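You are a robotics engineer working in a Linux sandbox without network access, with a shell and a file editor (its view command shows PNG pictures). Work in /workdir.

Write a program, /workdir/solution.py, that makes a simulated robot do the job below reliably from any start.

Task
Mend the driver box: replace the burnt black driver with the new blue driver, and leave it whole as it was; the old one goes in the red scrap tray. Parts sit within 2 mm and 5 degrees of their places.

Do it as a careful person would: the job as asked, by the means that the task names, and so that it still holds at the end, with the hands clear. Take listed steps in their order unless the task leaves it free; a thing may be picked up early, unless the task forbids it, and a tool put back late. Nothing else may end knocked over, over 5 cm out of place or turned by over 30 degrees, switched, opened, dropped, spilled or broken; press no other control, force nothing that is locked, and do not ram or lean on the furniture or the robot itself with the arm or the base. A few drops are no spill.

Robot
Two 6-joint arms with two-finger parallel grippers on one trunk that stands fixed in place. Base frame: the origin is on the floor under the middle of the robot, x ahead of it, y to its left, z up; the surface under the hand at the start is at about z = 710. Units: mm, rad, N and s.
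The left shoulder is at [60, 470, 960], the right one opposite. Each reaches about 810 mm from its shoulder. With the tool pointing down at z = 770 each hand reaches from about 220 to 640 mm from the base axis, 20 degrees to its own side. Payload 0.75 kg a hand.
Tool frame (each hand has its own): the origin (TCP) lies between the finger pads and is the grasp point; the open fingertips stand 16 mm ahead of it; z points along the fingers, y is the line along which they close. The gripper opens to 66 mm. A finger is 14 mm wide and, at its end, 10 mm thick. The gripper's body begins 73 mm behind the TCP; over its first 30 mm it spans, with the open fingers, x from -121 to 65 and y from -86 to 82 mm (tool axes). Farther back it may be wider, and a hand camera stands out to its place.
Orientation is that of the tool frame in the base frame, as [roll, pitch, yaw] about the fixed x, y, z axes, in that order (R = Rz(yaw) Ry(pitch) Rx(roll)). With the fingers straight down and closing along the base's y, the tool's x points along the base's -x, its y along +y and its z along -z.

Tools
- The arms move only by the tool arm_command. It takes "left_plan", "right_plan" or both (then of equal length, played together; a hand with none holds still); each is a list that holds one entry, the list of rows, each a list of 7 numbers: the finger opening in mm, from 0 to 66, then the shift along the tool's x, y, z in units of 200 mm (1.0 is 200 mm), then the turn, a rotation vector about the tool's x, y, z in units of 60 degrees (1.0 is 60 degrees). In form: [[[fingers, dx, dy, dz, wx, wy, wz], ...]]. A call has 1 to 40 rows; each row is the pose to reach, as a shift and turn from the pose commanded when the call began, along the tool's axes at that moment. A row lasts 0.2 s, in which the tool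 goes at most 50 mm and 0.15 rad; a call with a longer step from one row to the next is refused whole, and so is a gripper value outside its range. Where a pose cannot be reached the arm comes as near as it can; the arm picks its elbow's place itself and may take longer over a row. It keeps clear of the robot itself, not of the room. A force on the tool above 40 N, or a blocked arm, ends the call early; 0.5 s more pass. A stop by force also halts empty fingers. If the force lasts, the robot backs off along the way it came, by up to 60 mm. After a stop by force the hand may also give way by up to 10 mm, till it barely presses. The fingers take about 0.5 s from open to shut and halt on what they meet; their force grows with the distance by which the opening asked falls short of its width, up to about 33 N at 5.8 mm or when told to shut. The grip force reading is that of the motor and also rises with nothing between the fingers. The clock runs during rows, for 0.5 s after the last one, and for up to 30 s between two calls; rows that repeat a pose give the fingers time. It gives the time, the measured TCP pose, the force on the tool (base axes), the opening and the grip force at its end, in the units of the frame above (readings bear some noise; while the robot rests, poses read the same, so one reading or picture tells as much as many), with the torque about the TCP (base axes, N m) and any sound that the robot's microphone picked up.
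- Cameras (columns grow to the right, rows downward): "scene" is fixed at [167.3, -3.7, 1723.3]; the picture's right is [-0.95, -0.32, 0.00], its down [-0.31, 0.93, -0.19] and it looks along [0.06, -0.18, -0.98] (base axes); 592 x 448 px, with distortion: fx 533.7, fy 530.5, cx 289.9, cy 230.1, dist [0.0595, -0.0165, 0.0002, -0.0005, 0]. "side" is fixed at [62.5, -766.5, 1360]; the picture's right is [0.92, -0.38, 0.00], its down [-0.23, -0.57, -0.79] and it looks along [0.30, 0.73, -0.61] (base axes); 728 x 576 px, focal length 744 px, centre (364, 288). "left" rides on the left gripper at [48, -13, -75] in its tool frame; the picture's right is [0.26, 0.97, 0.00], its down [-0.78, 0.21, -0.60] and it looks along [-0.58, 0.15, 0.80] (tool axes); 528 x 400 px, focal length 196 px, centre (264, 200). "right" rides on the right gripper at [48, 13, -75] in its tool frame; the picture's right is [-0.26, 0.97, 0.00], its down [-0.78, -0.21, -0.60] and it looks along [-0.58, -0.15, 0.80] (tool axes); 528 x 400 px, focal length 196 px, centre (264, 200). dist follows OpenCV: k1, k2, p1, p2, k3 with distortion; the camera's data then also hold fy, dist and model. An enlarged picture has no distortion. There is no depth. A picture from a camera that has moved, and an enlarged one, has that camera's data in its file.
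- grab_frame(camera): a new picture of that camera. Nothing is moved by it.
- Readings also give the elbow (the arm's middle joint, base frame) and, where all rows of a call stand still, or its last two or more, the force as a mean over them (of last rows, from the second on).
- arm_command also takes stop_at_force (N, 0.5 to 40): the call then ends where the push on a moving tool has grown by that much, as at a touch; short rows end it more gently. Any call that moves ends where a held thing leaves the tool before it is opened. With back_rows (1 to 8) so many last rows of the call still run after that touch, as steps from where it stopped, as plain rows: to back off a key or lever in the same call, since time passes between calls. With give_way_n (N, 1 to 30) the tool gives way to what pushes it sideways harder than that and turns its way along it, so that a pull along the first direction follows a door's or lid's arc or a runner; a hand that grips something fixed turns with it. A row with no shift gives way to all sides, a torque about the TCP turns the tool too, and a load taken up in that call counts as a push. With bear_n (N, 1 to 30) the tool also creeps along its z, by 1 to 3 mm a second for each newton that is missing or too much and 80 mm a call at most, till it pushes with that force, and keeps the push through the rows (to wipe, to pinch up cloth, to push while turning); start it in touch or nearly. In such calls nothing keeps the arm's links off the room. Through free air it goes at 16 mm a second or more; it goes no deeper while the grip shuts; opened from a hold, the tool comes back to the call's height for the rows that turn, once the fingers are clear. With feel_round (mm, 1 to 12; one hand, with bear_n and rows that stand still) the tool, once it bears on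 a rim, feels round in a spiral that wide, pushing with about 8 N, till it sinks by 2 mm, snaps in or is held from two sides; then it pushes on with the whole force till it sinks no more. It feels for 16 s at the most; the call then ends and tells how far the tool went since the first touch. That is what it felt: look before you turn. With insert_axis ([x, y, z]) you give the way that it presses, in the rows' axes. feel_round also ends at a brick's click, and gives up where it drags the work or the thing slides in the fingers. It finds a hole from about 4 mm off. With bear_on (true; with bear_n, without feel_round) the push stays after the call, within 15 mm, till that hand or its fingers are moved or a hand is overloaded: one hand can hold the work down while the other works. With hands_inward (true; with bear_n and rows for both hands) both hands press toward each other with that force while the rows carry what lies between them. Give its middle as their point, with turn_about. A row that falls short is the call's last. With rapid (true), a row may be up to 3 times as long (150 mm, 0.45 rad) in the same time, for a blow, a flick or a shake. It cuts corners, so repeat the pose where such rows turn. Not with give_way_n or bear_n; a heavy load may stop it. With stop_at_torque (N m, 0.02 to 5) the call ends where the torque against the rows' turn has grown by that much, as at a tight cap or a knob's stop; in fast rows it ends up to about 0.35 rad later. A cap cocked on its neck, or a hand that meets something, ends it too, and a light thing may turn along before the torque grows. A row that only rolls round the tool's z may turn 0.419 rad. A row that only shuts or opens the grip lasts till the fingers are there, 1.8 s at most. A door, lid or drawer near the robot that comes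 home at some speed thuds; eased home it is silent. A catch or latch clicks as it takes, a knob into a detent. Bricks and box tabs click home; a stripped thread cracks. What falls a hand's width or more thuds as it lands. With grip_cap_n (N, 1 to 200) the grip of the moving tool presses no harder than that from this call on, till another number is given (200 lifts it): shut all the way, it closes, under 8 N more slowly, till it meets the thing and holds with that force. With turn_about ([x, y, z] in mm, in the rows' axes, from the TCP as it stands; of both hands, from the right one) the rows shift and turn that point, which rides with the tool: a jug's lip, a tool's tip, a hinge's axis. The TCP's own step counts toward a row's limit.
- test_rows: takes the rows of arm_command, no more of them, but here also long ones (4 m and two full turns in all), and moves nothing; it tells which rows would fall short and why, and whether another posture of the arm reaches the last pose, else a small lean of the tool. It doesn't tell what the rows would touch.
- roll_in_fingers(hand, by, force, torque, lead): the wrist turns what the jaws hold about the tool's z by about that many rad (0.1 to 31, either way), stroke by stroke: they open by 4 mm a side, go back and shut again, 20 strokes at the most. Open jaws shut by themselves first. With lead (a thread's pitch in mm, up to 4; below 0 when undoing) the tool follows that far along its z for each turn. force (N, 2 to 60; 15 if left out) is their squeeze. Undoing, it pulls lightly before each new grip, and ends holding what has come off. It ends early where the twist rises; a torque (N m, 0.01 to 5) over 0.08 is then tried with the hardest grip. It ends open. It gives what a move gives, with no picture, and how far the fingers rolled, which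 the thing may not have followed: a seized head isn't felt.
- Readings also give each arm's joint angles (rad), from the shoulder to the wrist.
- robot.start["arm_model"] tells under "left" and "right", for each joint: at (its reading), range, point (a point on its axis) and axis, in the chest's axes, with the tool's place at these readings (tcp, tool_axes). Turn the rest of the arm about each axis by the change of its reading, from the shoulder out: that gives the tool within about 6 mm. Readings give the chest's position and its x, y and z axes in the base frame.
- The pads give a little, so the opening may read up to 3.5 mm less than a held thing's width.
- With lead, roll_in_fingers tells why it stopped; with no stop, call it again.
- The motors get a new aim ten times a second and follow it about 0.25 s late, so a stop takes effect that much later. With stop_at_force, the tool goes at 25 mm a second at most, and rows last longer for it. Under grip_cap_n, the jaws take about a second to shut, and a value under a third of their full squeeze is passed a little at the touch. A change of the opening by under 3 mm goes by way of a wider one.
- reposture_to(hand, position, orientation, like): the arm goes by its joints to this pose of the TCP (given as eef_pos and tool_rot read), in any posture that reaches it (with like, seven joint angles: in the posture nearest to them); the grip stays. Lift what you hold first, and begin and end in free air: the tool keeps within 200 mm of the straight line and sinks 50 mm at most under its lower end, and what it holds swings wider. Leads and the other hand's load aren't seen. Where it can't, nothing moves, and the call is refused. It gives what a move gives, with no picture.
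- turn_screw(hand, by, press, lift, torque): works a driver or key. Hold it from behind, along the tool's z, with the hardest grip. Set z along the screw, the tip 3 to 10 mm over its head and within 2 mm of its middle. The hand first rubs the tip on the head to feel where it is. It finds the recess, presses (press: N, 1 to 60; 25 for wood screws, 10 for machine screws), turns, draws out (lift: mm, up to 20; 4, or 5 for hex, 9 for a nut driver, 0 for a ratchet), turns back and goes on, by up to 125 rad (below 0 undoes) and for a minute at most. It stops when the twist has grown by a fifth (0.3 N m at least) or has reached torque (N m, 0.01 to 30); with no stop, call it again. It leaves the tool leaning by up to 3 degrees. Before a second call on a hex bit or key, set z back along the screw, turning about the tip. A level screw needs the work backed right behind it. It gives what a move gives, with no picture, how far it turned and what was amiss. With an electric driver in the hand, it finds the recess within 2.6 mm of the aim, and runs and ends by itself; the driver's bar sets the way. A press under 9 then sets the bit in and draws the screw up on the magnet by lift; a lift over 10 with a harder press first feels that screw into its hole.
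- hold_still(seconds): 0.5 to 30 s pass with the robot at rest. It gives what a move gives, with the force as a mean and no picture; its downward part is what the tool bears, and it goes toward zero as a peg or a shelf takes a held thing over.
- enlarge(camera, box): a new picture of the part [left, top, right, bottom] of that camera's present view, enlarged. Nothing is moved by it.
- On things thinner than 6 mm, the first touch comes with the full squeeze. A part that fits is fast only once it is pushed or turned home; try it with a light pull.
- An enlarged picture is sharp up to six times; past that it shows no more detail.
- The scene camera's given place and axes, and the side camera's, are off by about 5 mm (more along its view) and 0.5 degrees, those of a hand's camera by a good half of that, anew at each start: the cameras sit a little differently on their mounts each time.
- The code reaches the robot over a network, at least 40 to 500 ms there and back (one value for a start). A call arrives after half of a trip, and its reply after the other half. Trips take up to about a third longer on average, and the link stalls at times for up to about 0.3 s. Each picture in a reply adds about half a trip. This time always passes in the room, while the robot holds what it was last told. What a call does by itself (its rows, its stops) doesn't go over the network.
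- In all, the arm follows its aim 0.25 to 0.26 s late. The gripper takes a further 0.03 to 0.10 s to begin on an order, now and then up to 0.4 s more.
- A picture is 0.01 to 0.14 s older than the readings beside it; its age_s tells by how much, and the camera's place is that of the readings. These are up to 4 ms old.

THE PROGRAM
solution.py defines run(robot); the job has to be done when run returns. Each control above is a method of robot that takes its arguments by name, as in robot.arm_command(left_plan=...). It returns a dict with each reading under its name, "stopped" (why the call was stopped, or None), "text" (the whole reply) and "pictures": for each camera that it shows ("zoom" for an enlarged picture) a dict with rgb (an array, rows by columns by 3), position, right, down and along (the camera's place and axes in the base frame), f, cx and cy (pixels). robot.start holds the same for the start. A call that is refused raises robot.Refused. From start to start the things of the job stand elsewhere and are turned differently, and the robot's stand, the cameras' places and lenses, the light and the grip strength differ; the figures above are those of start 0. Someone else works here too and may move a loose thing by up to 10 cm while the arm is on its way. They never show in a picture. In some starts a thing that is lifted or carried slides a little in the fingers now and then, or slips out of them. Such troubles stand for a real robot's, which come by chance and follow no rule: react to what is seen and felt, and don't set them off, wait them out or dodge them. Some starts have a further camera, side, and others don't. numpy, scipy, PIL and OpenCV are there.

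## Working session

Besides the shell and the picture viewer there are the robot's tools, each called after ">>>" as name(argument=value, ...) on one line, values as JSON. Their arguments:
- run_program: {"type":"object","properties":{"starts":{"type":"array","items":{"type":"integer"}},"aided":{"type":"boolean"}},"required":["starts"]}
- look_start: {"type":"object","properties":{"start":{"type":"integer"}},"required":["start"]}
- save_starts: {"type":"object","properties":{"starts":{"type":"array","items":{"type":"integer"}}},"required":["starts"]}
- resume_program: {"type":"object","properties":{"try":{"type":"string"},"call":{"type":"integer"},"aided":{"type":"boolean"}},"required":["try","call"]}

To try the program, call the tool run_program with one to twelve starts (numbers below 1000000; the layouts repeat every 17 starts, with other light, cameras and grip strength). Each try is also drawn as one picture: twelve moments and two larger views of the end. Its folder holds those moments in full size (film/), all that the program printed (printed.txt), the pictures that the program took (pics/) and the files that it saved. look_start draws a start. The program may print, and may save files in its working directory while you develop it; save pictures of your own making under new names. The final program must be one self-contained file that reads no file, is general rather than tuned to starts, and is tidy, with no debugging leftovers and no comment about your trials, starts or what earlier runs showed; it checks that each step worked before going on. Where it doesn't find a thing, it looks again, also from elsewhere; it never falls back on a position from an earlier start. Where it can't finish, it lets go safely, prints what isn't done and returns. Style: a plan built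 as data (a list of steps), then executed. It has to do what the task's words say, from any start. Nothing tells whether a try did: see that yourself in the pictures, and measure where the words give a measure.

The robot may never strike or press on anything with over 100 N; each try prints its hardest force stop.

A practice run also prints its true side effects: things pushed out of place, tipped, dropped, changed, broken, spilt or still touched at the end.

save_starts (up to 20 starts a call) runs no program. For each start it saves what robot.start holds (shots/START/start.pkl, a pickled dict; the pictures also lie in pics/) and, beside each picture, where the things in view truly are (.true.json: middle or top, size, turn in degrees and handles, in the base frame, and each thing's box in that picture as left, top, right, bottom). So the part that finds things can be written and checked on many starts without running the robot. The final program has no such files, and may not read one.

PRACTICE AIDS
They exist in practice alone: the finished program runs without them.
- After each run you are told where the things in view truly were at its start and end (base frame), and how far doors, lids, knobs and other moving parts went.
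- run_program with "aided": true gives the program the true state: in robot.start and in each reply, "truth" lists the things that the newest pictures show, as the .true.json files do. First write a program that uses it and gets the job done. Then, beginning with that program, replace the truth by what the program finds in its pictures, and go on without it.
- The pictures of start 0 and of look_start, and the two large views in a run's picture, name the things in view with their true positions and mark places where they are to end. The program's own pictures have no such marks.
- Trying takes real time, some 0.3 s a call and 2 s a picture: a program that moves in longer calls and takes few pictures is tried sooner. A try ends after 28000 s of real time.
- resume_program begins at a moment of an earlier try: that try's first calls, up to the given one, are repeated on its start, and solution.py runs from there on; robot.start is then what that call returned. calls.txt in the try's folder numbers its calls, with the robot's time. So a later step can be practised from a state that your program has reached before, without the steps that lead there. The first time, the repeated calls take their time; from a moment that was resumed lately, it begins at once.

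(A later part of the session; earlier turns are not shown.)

View /tmp/m.png

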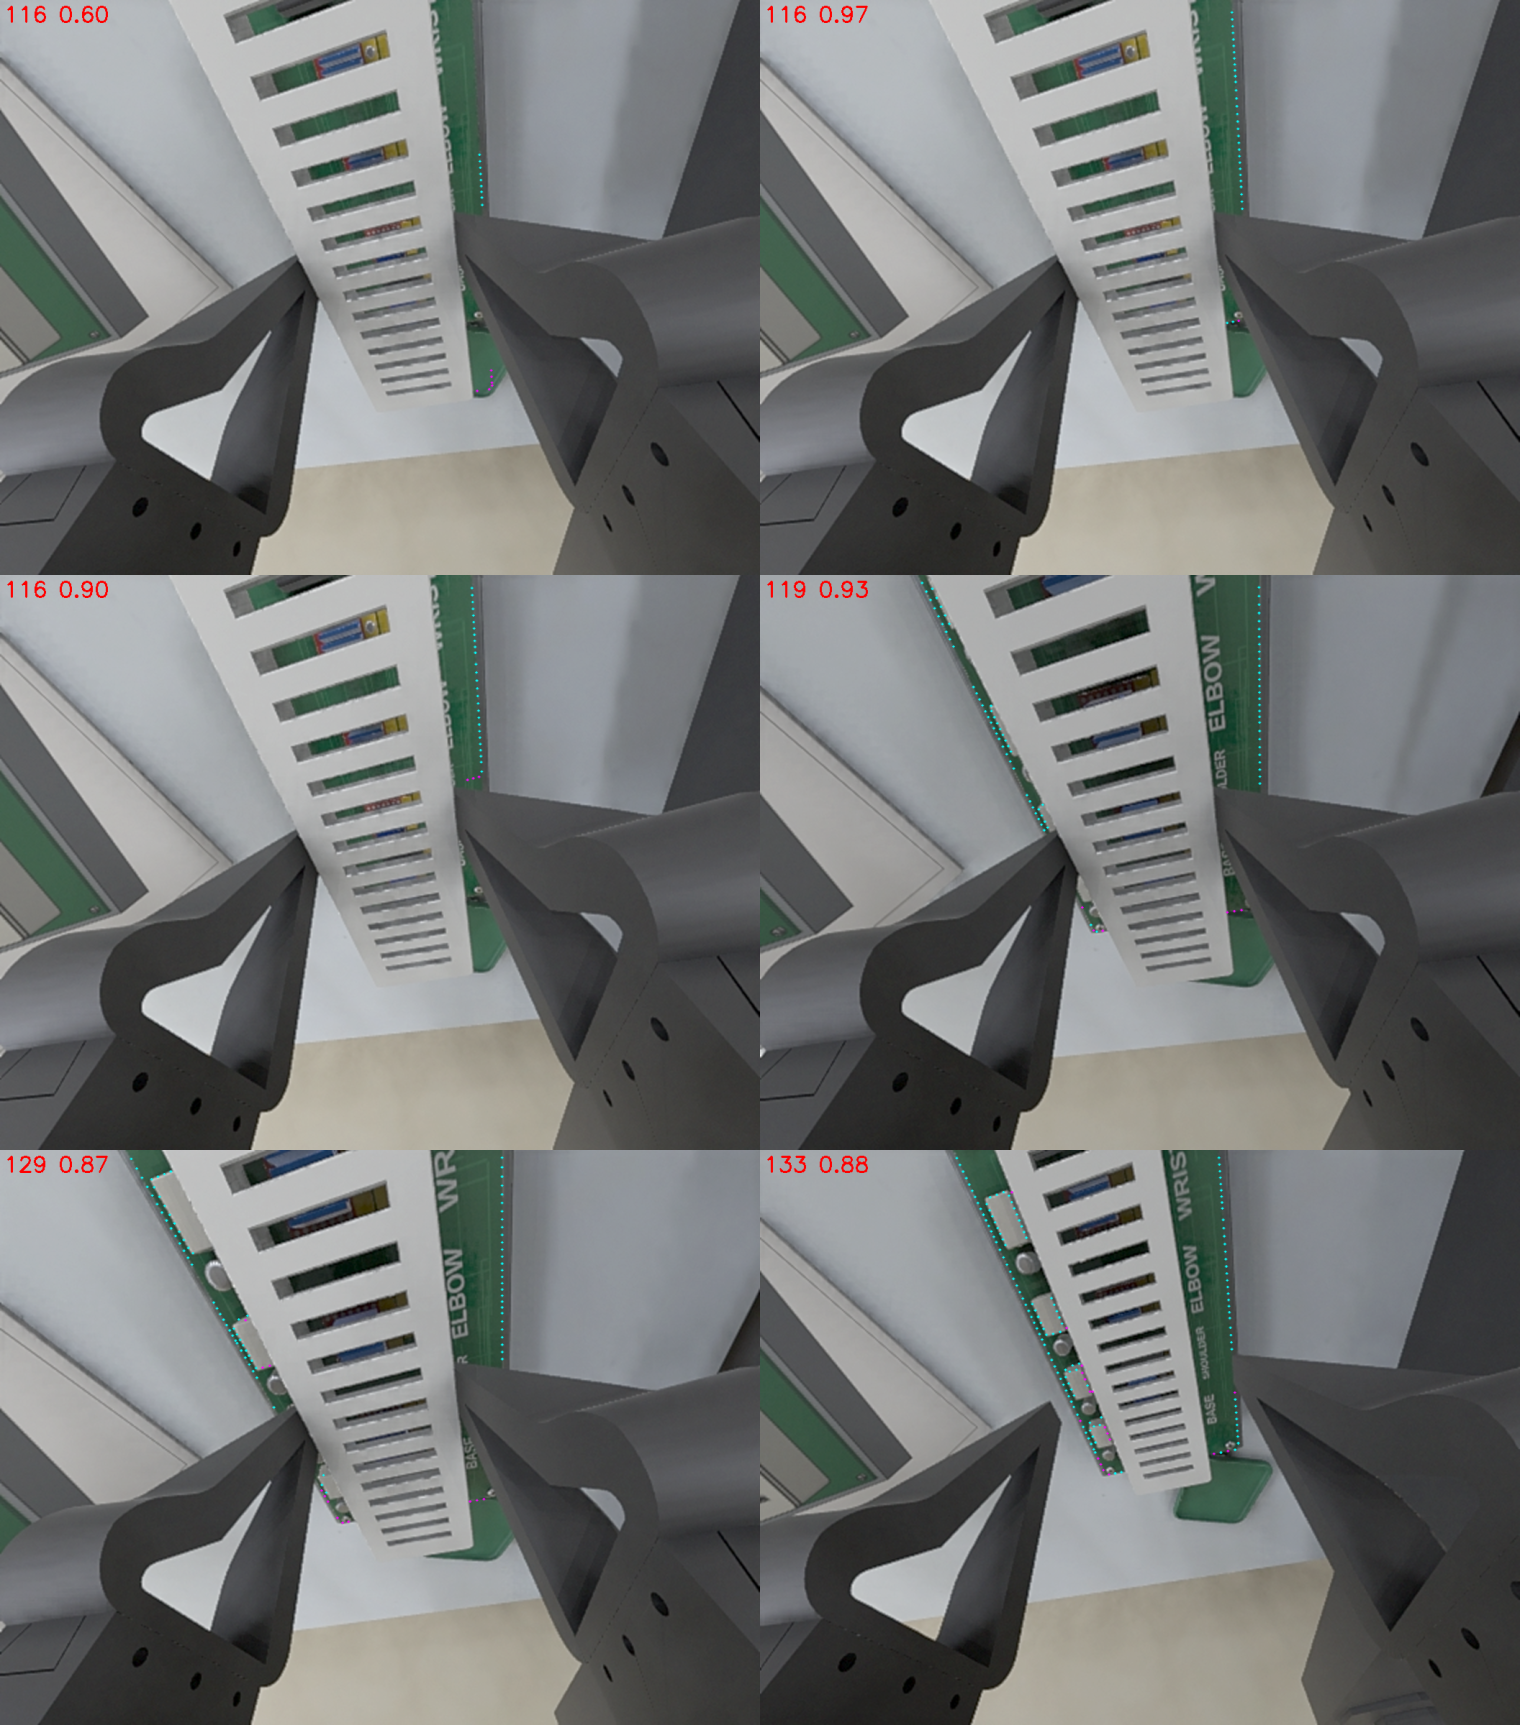

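```bash
cd /workdir && wc -l src/* && cat mk.sh
```

```text
   76 src/a_geometry.py
  398 src/b_vision.py
  136 src/c_models.py
   60 src/d_kinematics.py
  174 src/e_hand.py
  109 src/f_bench.py
  161 src/g_planner.py
  236 src/h_looking.py
  325 src/i_job.py
 1675 total
#!/bin/bash
# usage: mk.sh        -> dev build (Spy + prints);  mk.sh clean -> final build
cd /workdir
if [ "$1" = clean ]; then cat src/[a-z]_*.py > solution.py; else cat src/[a-z]_*.py exp/spy.py > solution.py; fi
python -m py_compile solution.py && (python -m pyflakes solution.py 2>/dev/null | head); wc -l solution.py
```

```bash
cd /workdir && cat src/a_geometry.py src/b_vision.py
```

```text
from collections import namedtuple
from copy import copy
from functools import lru_cache
from itertools import product

import cv2
import numpy as np
from scipy.spatial import ConvexHull
from scipy.spatial.transform import Rotation

# ---------------------------------------------------------------- poses (4 x 4 matrices, mm)


def turn(vector):
    return Rotation.from_rotvec(vector).as_matrix()


def turn_vector(matrix):
    return Rotation.from_matrix(matrix[:3, :3]).as_rotvec()


def pose(position=(0, 0, 0), rotation=None):
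    T = np.eye(4)
    T[:3, 3] = position
    if rotation is not None:
        T[:3, :3] = rotation
    return T


def flat_pose(x, y, z, yaw=0.0):
    return pose((x, y, z), turn((0, 0, yaw)))


def inverse(T):
    return pose(-T[:3, :3].T @ T[:3, 3], T[:3, :3].T)


def apply(T, points):
    return np.asarray(points, float) @ T[:3, :3].T + T[:3, 3]


def shifted(T, shift):
    return pose(shift) @ T


def raised(T, height):
    return shifted(T, (0, 0, height))


def nudged(T, twist, about=None):
    """T shifted by twist[:3] and turned by twist[3:] (base axes) about a point, by default its origin."""
    about = T[:3, 3] if about is None else about
    R = turn(twist[3:])
    return pose(about + twist[:3] - R @ about, R) @ T


def twist_between(A, B, point=(0, 0, 0)):
    """The shift of a point of A's frame, and the turn, that take A to B (base axes)."""
    return np.r_[apply(B, point) - apply(A, point), turn_vector(B[:3, :3] @ A[:3, :3].T)]


def between(A, B, reach, angle):
    """Evenly spaced poses after A up to B, no farther apart than reach (mm) and angle (rad)."""
    twist = twist_between(A, B)
    count = max(1, int(np.ceil(max(length(twist[:3]) / reach, length(twist[3:]) / angle))))
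    return [nudged(A, twist * (k + 1) / count) for k in range(count)]


def yaw_of(T):
    return np.arctan2(T[1, 0], T[0, 0])


def length(vector):
    return float(np.linalg.norm(vector))


# ---------------------------------------------------------------- pictures and the fitting of shapes

NOTHING, YELLOW, BLUE, RED, GREEN, WHITE, DARK, METAL, HOLE, SCREEN = range(10)


def ramp(value, low, high):
    return np.clip((value - low) / (high - low), 0.0, 1.0)


def colour_shares(rgb):
    """How yellow, blue, red and green each pixel is (0 to 1), indexed by material in the last axis."""
    r, g, b = np.moveaxis(rgb, -1, 0)
    top = np.maximum(np.maximum(r, g), b) + 12.0
    shares = np.zeros(rgb.shape[:-1] + (GREEN + 1,), np.float32)
    shares[..., YELLOW] = ramp((np.minimum(r, g) - b) / top, 0.12, 0.45) * ramp((r - g) / top, -0.25, -0.08)
    shares[..., BLUE] = ramp((b - r) / top, 0.15, 0.40) * ramp((b - g) / top, 0.02, 0.15)
    shares[..., RED] = ramp((r - g) / top, 0.20, 0.42) * ramp((g - b) / top, 0.35, 0.18)
    shares[..., GREEN] = ramp((g - r) / top, 0.06, 0.25) * ramp((g - b) / top, 0.0, 0.10)
    return shares


class View:
    """A picture with its camera."""

    def __init__(self, picture):
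        self.rgb = picture["rgb"].astype(np.float32)
        self.size = np.array(self.rgb.shape[1::-1], float)
        self.eye = np.array(picture["position"], float)
        left, _, right = np.linalg.svd(np.array([picture[k] for k in ("right", "down", "along")], float))
        self.axes = left @ right
        self.focal = np.array([picture["f"], picture.get("fy", picture["f"])], float)
        self.centre = np.array([picture["cx"], picture["cy"]], float)
        self.radial = np.array(picture.get("dist", np.zeros(5)), float)[[0, 1, 4]]
        self.blurred = {}
        self.screens = []

    def carried(self, T):
        """The same picture with its camera moved by T."""
        view = copy(self)
        view.eye, view.axes = apply(T, self.eye), self.axes @ T[:3, :3].T
        view.screens = [(shape, T @ place) for shape, place in self.screens]
        return view

    def tint(self, colour):
        """How much (0 to 1) of a colour each pixel has. DARK stands for grey that is darker than its surroundings."""
        shares = colour_shares(self.rgb)
        if colour != DARK:
            return shares[..., colour]
        light = cv2.GaussianBlur(self.rgb.max(-1), (0, 0), 0.7) + 4.0
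        width = 2 * int(min(60, 0.05 * self.focal[0])) + 1
        around = cv2.blur(cv2.morphologyEx(light, cv2.MORPH_CLOSE, np.ones((2 * width + 1,) * 2)), (width, width))
        return ramp(light / around, 0.7, 0.45) * (1 - shares.max(-1))

    def unhidden(self, bodies=(), above=-np.inf):
        """1 for each pixel that shows neither the camera's own fingers nor what the bodies have above a height."""
        columns, rows = np.meshgrid(*(np.arange(2.0, n, 4.0) for n in self.size))
        rays = self.rays(np.stack([columns.ravel(), rows.ravel()], 1))
        free = np.ones(len(rays), np.float32)
        for group, lowest in ((self.screens, -np.inf), (list(bodies), above)):
            if group:
                depth = cast_all(group, self.eye, rays)[0]
                free[np.isfinite(depth) & (self.eye[2] + np.minimum(depth, 1e5) * rays[:, 2] > lowest)] = 0
        return cv2.resize(free.reshape(rows.shape), self.rgb.shape[1::-1], interpolation=cv2.INTER_LINEAR).round()

    def stretch(self, xy):
        r2 = (xy ** 2).sum(-1, keepdims=True)
        return 1 + r2 * (self.radial[0] + r2 * (self.radial[1] + r2 * self.radial[2]))

    def project(self, points):
        local = (np.asarray(points, float) - self.eye) @ self.axes.T
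        depth = np.maximum(local[..., 2], 1e-3)
        xy = np.clip(local[..., :2] / depth[..., None], -8, 8)
        return xy * self.stretch(np.clip(xy, -0.9, 0.9)) * self.focal + self.centre, depth

    def rays(self, pixels):
        """Directions whose multiples by a depth lead from the eye to what the pixels show."""
        xy = seen = (np.asarray(pixels, float) - self.centre) / self.focal
        for _ in range(4 if self.radial.any() else 0):
            xy = seen / self.stretch(xy)
        return xy @ self.axes[:2] + self.axes[2]

    def on_level(self, pixels, z):
        rays = self.rays(pixels)
        return self.eye + rays * ((z - self.eye[2]) / rays[..., 2:])

    def inside(self, pixels, margin=0.0):
        return np.all((pixels >= margin) & (pixels <= self.size - margin), -1)

    def sample(self, pixels, blur=0.0):
        blur = round(2 * blur) / 2
        if blur not in self.blurred:
            self.blurred[blur] = cv2.GaussianBlur(self.rgb, (0, 0), blur) if blur else self.rgb
        return sample_image(self.blurred[blur], pixels)


def sample_image(image, pixels):
    grid = (pixels.reshape(-1, 2) - 0.5).astype(np.float32)
    padded = np.zeros((-(-len(grid) // 512) * 512, 2), np.float32)
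    padded[:len(grid)] = grid
    values = cv2.remap(image, padded.reshape(-1, 512, 2), None, cv2.INTER_LINEAR, borderMode=cv2.BORDER_REPLICATE)
    return values.reshape(len(padded), -1)[:len(grid)].reshape(pixels.shape[:-1] + image.shape[2:])


class Shape:
    """Blocks (x0, x1, y0, y1, z0, z1, material, traced) and convex hulls (corners, material, traced edges).

    Points along the traced edges are looked for in pictures; the rest only hides what lies behind it.
    """

    def __init__(self, blocks=(), hulls=(), spacing=1.0):
        self.blocks = list(blocks)
        table = np.array([b[:7] for b in self.blocks], float).reshape(-1, 7)
        self.low, self.high = table[:, 0:6:2], table[:, 1:6:2]
        self.materials = table[:, 6].astype(int)
        self.hulls = [(np.unique(ConvexHull(c).equations.round(6), axis=0), m) for c, m, _ in hulls]
        lines = [line for b in self.blocks if b[7] for line in block_edges(b)]
        lines += [(c[i], c[j]) for c, _, edges in hulls for i, j in edges]
        corners = np.vstack([self.low, self.high] + [c for c, _, _ in hulls])
        self.corners = np.array(list(product(*zip(corners.min(0), corners.max(0)))))
        self.middle = self.corners.mean(0)
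        self.lines = np.array(lines, float).reshape(-1, 2, 3)
        spans = self.lines[:, 1] - self.lines[:, 0]
        counts = np.maximum(1, np.round(np.linalg.norm(spans, axis=1) / spacing)).astype(int)
        self.line_of = np.repeat(np.arange(len(counts)), counts)
        self.place_on_line = np.arange(counts.sum()) - np.repeat(np.cumsum(counts) - counts, counts)
        self.share = (self.place_on_line + 0.5) / counts[self.line_of]
        self.points = self.lines[self.line_of, 0] + self.share[:, None] * spans[self.line_of]
        self.steps = (spans / counts[:, None])[self.line_of]

    def cast(self, T, eye, rays):
        """Depth, material and face number of the first surface along each ray."""
        start = apply(inverse(T), eye).astype(np.float32)
        rays = (rays @ T[:3, :3]).astype(np.float32)
        rays[np.abs(rays) < 1e-7] = 1e-7
        each = np.arange(len(rays))
        depth = np.full(len(rays), np.inf)
        material, face = np.zeros(len(rays), int), np.zeros(len(rays), int)
        if self.blocks:
            entries, leave = [], np.inf
            for k in range(3):
                a = (self.low[:, k] - start[k]).astype(np.float32) / rays[:, k, None]
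                b = (self.high[:, k] - start[k]).astype(np.float32) / rays[:, k, None]
                entries.append(np.minimum(a, b))
                leave = np.minimum(leave, np.maximum(a, b))
            enter = np.maximum(np.maximum(entries[0], entries[1]), entries[2])
            enter[(enter > leave) | (enter < 0)] = np.inf
            first = enter.argmin(1)
            depth = enter[each, first].astype(float)
            hit = np.isfinite(depth)
            material = self.materials[first] * hit
            face = (1 + np.argmax([e[each, first] for e in entries], 0)) * hit
        for planes, stuff in self.hulls:
            slope = rays @ planes[:, :3].T
            crossing = -(planes[:, :3] @ start + planes[:, 3]) / np.where(np.abs(slope) < 1e-9, 1e-9, slope)
            entering = np.where(slope < 0, crossing, -np.inf)
            enter = entering.max(1)
            hit = (enter <= np.where(slope >= 0, crossing, np.inf).min(1)) & (enter > 0) & (enter < depth)
            depth[hit], material[hit], face[hit] = enter[hit], stuff, 4 + entering.argmax(1)[hit]
        return depth, material, face


def block_edges(block):
    spans = [block[0:2], block[2:4], block[4:6]]
    if spans[2][1] - spans[2][0] < 0.2:
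        spans[2] = spans[2][1:]
    for axis in range(3):
        if len(spans[axis]) == 2:
            for rest in product(*(spans[k] for k in range(3) if k != axis)):
                yield [rest[:axis] + (end,) + rest[axis:] for end in spans[axis]]


def cast_all(bodies, eye, rays):
    depth, material, face = bodies[0][0].cast(bodies[0][1], eye, rays)
    for shape, T in bodies[1:]:
        d, m, f = shape.cast(T, eye, rays)
        nearer = d < depth
        depth[nearer], material[nearer], face[nearer] = d[nearer], m[nearer], f[nearer]
    return depth, material, face


Edges = namedtuple("Edges", "view index normals behind ahead")
Match = namedtuple("Match", "view index normals pixels weights expected")
Fit = namedtuple("Fit", "pose share count")


def visible_edges(shape, T, view, others, creases=True):
    """The shape's edge points that the view shows clearly, with the materials on their two sides.

    Creases, the edges within one material, are easily mistaken for one another from afar.
    """
    points = apply(T, shape.points)
    pixels, depth = view.project(points)
    along = view.project(points + 0.1 * shape.steps @ T[:3, :3].T)[0] - pixels
    pitch = 10 * np.linalg.norm(along, axis=1) + 1e-6
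    every = np.ceil(4.0 / pitch).astype(int)
    index = np.flatnonzero(view.inside(pixels, 4) & (depth > 15) & (shape.place_on_line % every == every // 2))
    pixels, depth = pixels[index], depth[index]
    normals = along[index, ::-1] * (-10, 10) / pitch[index, None]
    probes = pixels + np.array([-1.8, -0.3, 0.3, 1.8])[:, None, None] * normals
    hits = cast_all([(shape, T)] + view.screens + list(others), view.eye, view.rays(probes.reshape(-1, 2)))
    far, material, face = (h.reshape(4, -1) for h in hits)
    far = np.minimum(far, 1e5)
    label = material * 64 + face
    slack = 0.4 + 2.5 * depth / view.focal[0]
    clear = (label[0] == label[1]) & (label[2] == label[3]) & (label[1] != label[2])
    clear &= np.abs(np.minimum(far[1], far[2]) - depth) < slack
    clear &= (material[1] != SCREEN) & (material[2] != SCREEN)
    clear &= (material[1] != material[2]) | (np.isin(material[1], (BLUE, WHITE)) & creases)
    clear &= np.isin(material[1:3], (NOTHING, METAL)).sum(0) < 2
    return Edges(view, index[clear], normals[clear], material[1][clear], material[2][clear])


BRIGHTNESS = np.array([0, 1, 0, 0, 0, 2, -2, 0, -1, 0])


def edge_scores(profiles, behind, ahead):
    """How well each place along a colour profile passes from the one material to the other."""
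    shares = colour_shares(profiles)
    light = np.log(profiles.mean(-1) + 12.0)
    rise = light[:, 4:] - light[:, :-4]
    total, terms = np.zeros(rise.shape), np.zeros(len(rise))
    for material, sign in ((behind, -1), (ahead, 1)):
        tinted = (material >= YELLOW) & (material <= GREEN) & (behind != ahead)
        own = shares[np.arange(len(shares)), :, np.where(tinted, material, 0)]
        total += sign * (own[:, 4:] - own[:, :-4])
        terms += tinted
    order = np.sign(BRIGHTNESS[ahead] - BRIGHTNESS[behind])
    total += np.tanh(2.5 * order[:, None] * rise)
    terms += order != 0
    plain = terms == 0
    total[plain] = 0.6 * np.tanh(3.0 * np.abs(rise[plain]))
    return total / np.maximum(terms, 1)[:, None]


def edge_contrast(shape, T, view, shifts, width):
    """For each shift of a pose, how well (up to 1) the brightness steps across the shape's edges."""
    edges = visible_edges(shape, T, view, ())
    pixels, depth = view.project(apply(T, shape.points[edges.index]) + shifts[:, None])
    step = max(1.0, width * view.focal[0] / np.median(depth))
    behind, ahead = (view.sample(pixels + k * step * edges.normals, step / 2).mean(-1) + 12 for k in (-1, 1))
    order = np.sign(BRIGHTNESS[edges.ahead] - BRIGHTNESS[edges.behind])
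    return (order * np.tanh(2 * np.log(ahead / behind)) * view.inside(pixels)).mean(1)


def match_edges(shape, T, edges, reach):
    """Look for each edge point across its edge, up to reach (mm) away."""
    view = edges.view
    pixels, depth = view.project(apply(T, shape.points[edges.index]))
    radius = np.maximum(2.5, reach * view.focal[0] / depth)
    step = float(np.clip(np.median(radius) / 10, 0.8, 4.0))
    half = int(min(24, np.ceil(radius.max() / step))) + 2
    offsets = step * np.arange(-half, half + 1)
    line = pixels[:, None] + offsets[:, None] * edges.normals[:, None]
    aside = step * edges.normals[:, None, ::-1] * (1.3, -1.3)
    blur = 0.5 * step if step > 1 else 0.0
    profiles = sum(view.sample(line + k * aside, blur) for k in (-1, 0, 1)) / 3
    slope = np.linalg.norm(profiles[:, 2:] - profiles[:, :-2], axis=-1)
    peak = (slope[:, 1:-1] >= slope[:, :-2]) & (slope[:, 1:-1] > slope[:, 2:]) & (slope[:, 1:-1] > 3)
    distance = np.abs(offsets[2:-2]) / radius[:, None]
    score = edge_scores(profiles, edges.behind, edges.ahead)
    rated = score * peak * (distance <= 1) * (1 - 0.5 * distance ** 2) * view.inside(line[:, 2:-2], 2)
    each, best = np.arange(len(rated)), rated.argmax(1)
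    a, b, c = (slope[each, best + k] for k in range(3))
    found = offsets[best + 2] + step * np.clip(0.5 * (c - a) / np.maximum(2 * b - a - c, 1e-6), -0.5, 0.5)
    good = rated[each, best] > 0.12
    pixels = pixels + found[:, None] * edges.normals
    weights = np.minimum(1.0, 1.5 * score[each, best]) / step ** 2
    return Match(view, edges.index[good], edges.normals[good], pixels[good], weights[good], len(good))


def edge_errors(points, match):
    pixels, depth = match.view.project(points)
    return ((pixels - match.pixels) * match.normals).sum(1), depth


def fit_shape(shape, T, views, reaches, leeway, others=(), prior=None, pivot=None):
    """Move a shape till its edges lie on the pictures' edges.

    reaches: the search distances (mm) of the rounds. leeway: the shift (mm) and the turn about the pivot (rad)
    by which the pose may differ from the prior one. others: (shape, pose) pairs that may hide it or lie behind it.
    """
    prior = T if prior is None else prior
    centre = shape.middle if pivot is None else apply(inverse(prior), pivot)
    stiffness = np.diag(1.0 / np.asarray(leeway, float) ** 2)
    probe = np.array([0.05] * 3 + [5e-4] * 3)
    agreeing = expected = 0
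    for reach in reaches:
        edges = [e for e in (visible_edges(shape, T, v, others, reach <= 1) for v in views) if len(e.index)]
        matches = [match_edges(shape, T, e, reach) for e in edges]
        expected = sum(m.expected for m in matches)
        for scale in (0.6, 0.4, 0.3, 0.25, 0.2):
            about = apply(T, centre)
            moved = [nudged(T, twist, about) for twist in np.diag(probe)]
            normal, pull, agreeing = stiffness.copy(), stiffness @ twist_between(T, prior, centre), 0
            for m in matches:
                local = shape.points[m.index]
                error, depth = edge_errors(apply(T, local), m)
                slopes = np.stack([edge_errors(apply(M, local), m)[0] - error for M in moved], 1) / probe
                per_mm = m.view.focal[0] / depth
                width = np.maximum(0.6, scale * reach * per_mm)
                weights = m.weights / (1 + (error / width) ** 2) ** 2 / (1 + (0.15 * per_mm) ** 2)
                normal += slopes.T @ (slopes * weights[:, None])
                pull -= slopes.T @ (weights * error)
                agreeing += int((np.abs(error) < np.maximum(0.9, 0.25 * per_mm)).sum())
            T = nudged(T, np.linalg.solve(normal, pull), about)
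    return Fit(T, agreeing / max(expected, 1), agreeing)


Pattern = namedtuple("Pattern", "colour points plain")


def pattern(colour, coloured, plain, spacing=12.0):
    """Strokes (strings of points) on a thing that have a colour, and strokes on or by it that lack it."""
    groups = []
    for strokes in (coloured, plain):
        legs = [(a, b) for stroke in strokes for a, b in zip(np.array(stroke, float), np.array(stroke[1:], float))]
        groups.append(np.vstack([np.linspace(a, b, int(length(b - a) / spacing) + 1, False) for a, b in legs]))
    return Pattern(colour, np.vstack(groups), np.repeat((0, 1), [len(group) for group in groups]))


def find_pattern(wanted, view, z, middle, reach, yaws, hidden_by=(), count=1, cell=5.0):
    """The best places (score up to 1, pose) for a pattern that stands at the height z within reach of middle."""
    margin = int(np.linalg.norm(wanted.points[:, :2], axis=1).max() / cell) + 2
    xs, ys = (m + cell * np.arange(-int(r / cell) - margin, int(r / cell) + margin + 1) for m, r in zip(middle, reach))
    grid = np.stack(np.meshgrid(xs, ys, [0.0], indexing="ij"), -1)[:, :, 0]
    free = view.unhidden(hidden_by, z + wanted.points[:, 2].min())
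    layers = np.dstack([view.tint(wanted.colour) * free, free])
    heights, level_of = np.unique(np.round(wanted.points[:, 2] / 7) * 7, return_inverse=True)
    maps = []
    for height in heights:
        pixels, depth = view.project(grid + (0, 0, z + height))
        shown = np.float32(view.inside(pixels) & (depth > 20))[..., None]
        maps.append(cv2.GaussianBlur(sample_image(layers, pixels) * shown, (0, 0), 0.8))
    nx, ny = len(xs) - 2 * margin, len(ys) - 2 * margin
    scores = np.zeros((len(yaws), nx, ny), np.float32)
    for score, yaw in zip(scores, yaws):
        cells = np.round(apply(flat_pose(0, 0, 0, yaw), wanted.points)[:, :2] / cell).astype(int) + margin
        sums = np.zeros((2, nx, ny, 2), np.float32)
        for (i, j), level, plain in zip(cells, level_of, wanted.plain):
            sums[plain] += maps[level][i:i + nx, j:j + ny]
        tinted, seen = np.moveaxis(sums / np.bincount(wanted.plain)[:, None, None, None], -1, 0)
        score += (tinted[0] / (seen[0] + 0.01) - tinted[1] / (seen[1] + 0.01)) * np.sqrt(seen.min(0))
    found = []
    for _ in range(count):
        k, i, j = np.unravel_index(scores.argmax(), scores.shape)
        found.append((float(scores[k, i, j]), flat_pose(xs[margin + i], ys[margin + j], z, yaws[k])))
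        scores[:, max(0, i - margin // 2):i + margin // 2, max(0, j - margin // 2):j + margin // 2] = -1
    return found


def small_spots(view, colour, z, hidden_by=()):
    """Where (at the height z) the view shows a patch of a colour that is as large as a driver, and how surely."""
    tint = view.tint(colour) * view.unhidden(hidden_by, z + 2)
    patches = cv2.morphologyEx((tint > 0.3).astype(np.uint8), cv2.MORPH_CLOSE, np.ones((3, 3), np.uint8))
    count, labels, _, middles = cv2.connectedComponentsWithStats(patches)
    amounts = np.bincount(labels.ravel(), tint.ravel(), count)
    spots = []
    for middle, amount in zip(middles[1:] + 0.5, amounts[1:]):
        point = view.on_level(middle, z)
        depth = view.project(point)[1]
        area = amount * depth ** 3 / length(point - view.eye) / view.focal.prod()
        if depth > 20 and 15 < area < 1100:
            spots.append((min(1.0, area / 120), point))
    return spots


class Likeness:
    """Compares the colours about a point of a view with those that a shape would show there."""

    def __init__(self, view, point, radius, colours, hidden_by=()):
        middle, depth = view.project(point)
        steps = np.linspace(-1, 1, 36) * radius * view.focal[0] / depth
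        self.view, self.colours = view, colours
        self.pixels = middle + np.stack(np.meshgrid(steps, steps), -1).reshape(-1, 2)
        self.rays = view.rays(self.pixels)
        layers = np.dstack([view.tint(colour) for colour in colours] + [view.unhidden(hidden_by, point[2] + 2)])
        layers[..., :-1] *= layers[..., -1:]
        self.layers = cv2.GaussianBlur(layers, (0, 0), max(0.5, 0.3 * (steps[1] - steps[0])))

    def sample(self, pixels):
        return sample_image(self.layers, pixels) * self.view.inside(pixels)[:, None]

    def rate(self, shape, T, slide=False):
        """The overlap (0 to 1) of the colours, and the pose. With slide, the first colour's middles are matched."""
        material = shape.cast(T, self.view.eye, self.rays)[1]
        drawn = material[:, None] == np.array(self.colours)
        seen = self.sample(self.pixels)
        if slide and drawn[:, 0].any() and seen[:, 0].sum() > 1:
            shift = np.average(self.pixels, 0, seen[:, 0]) - self.pixels[drawn[:, 0]].mean(0)
            seen = self.sample(self.pixels + shift)
            middle = apply(T, shape.middle)
            T = shifted(T, self.view.on_level(self.view.project(middle)[0] + shift, middle[2]) - middle)
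        counted = material != SCREEN
        drawn, seen = (drawn * seen[:, -1:])[counted], seen[counted, :-1]
        common, either = np.minimum(drawn, seen).sum(0), np.maximum(drawn, seen).sum(0)
        return float(np.average(common / (either + 3), weights=np.sqrt(either + 1))), T
```

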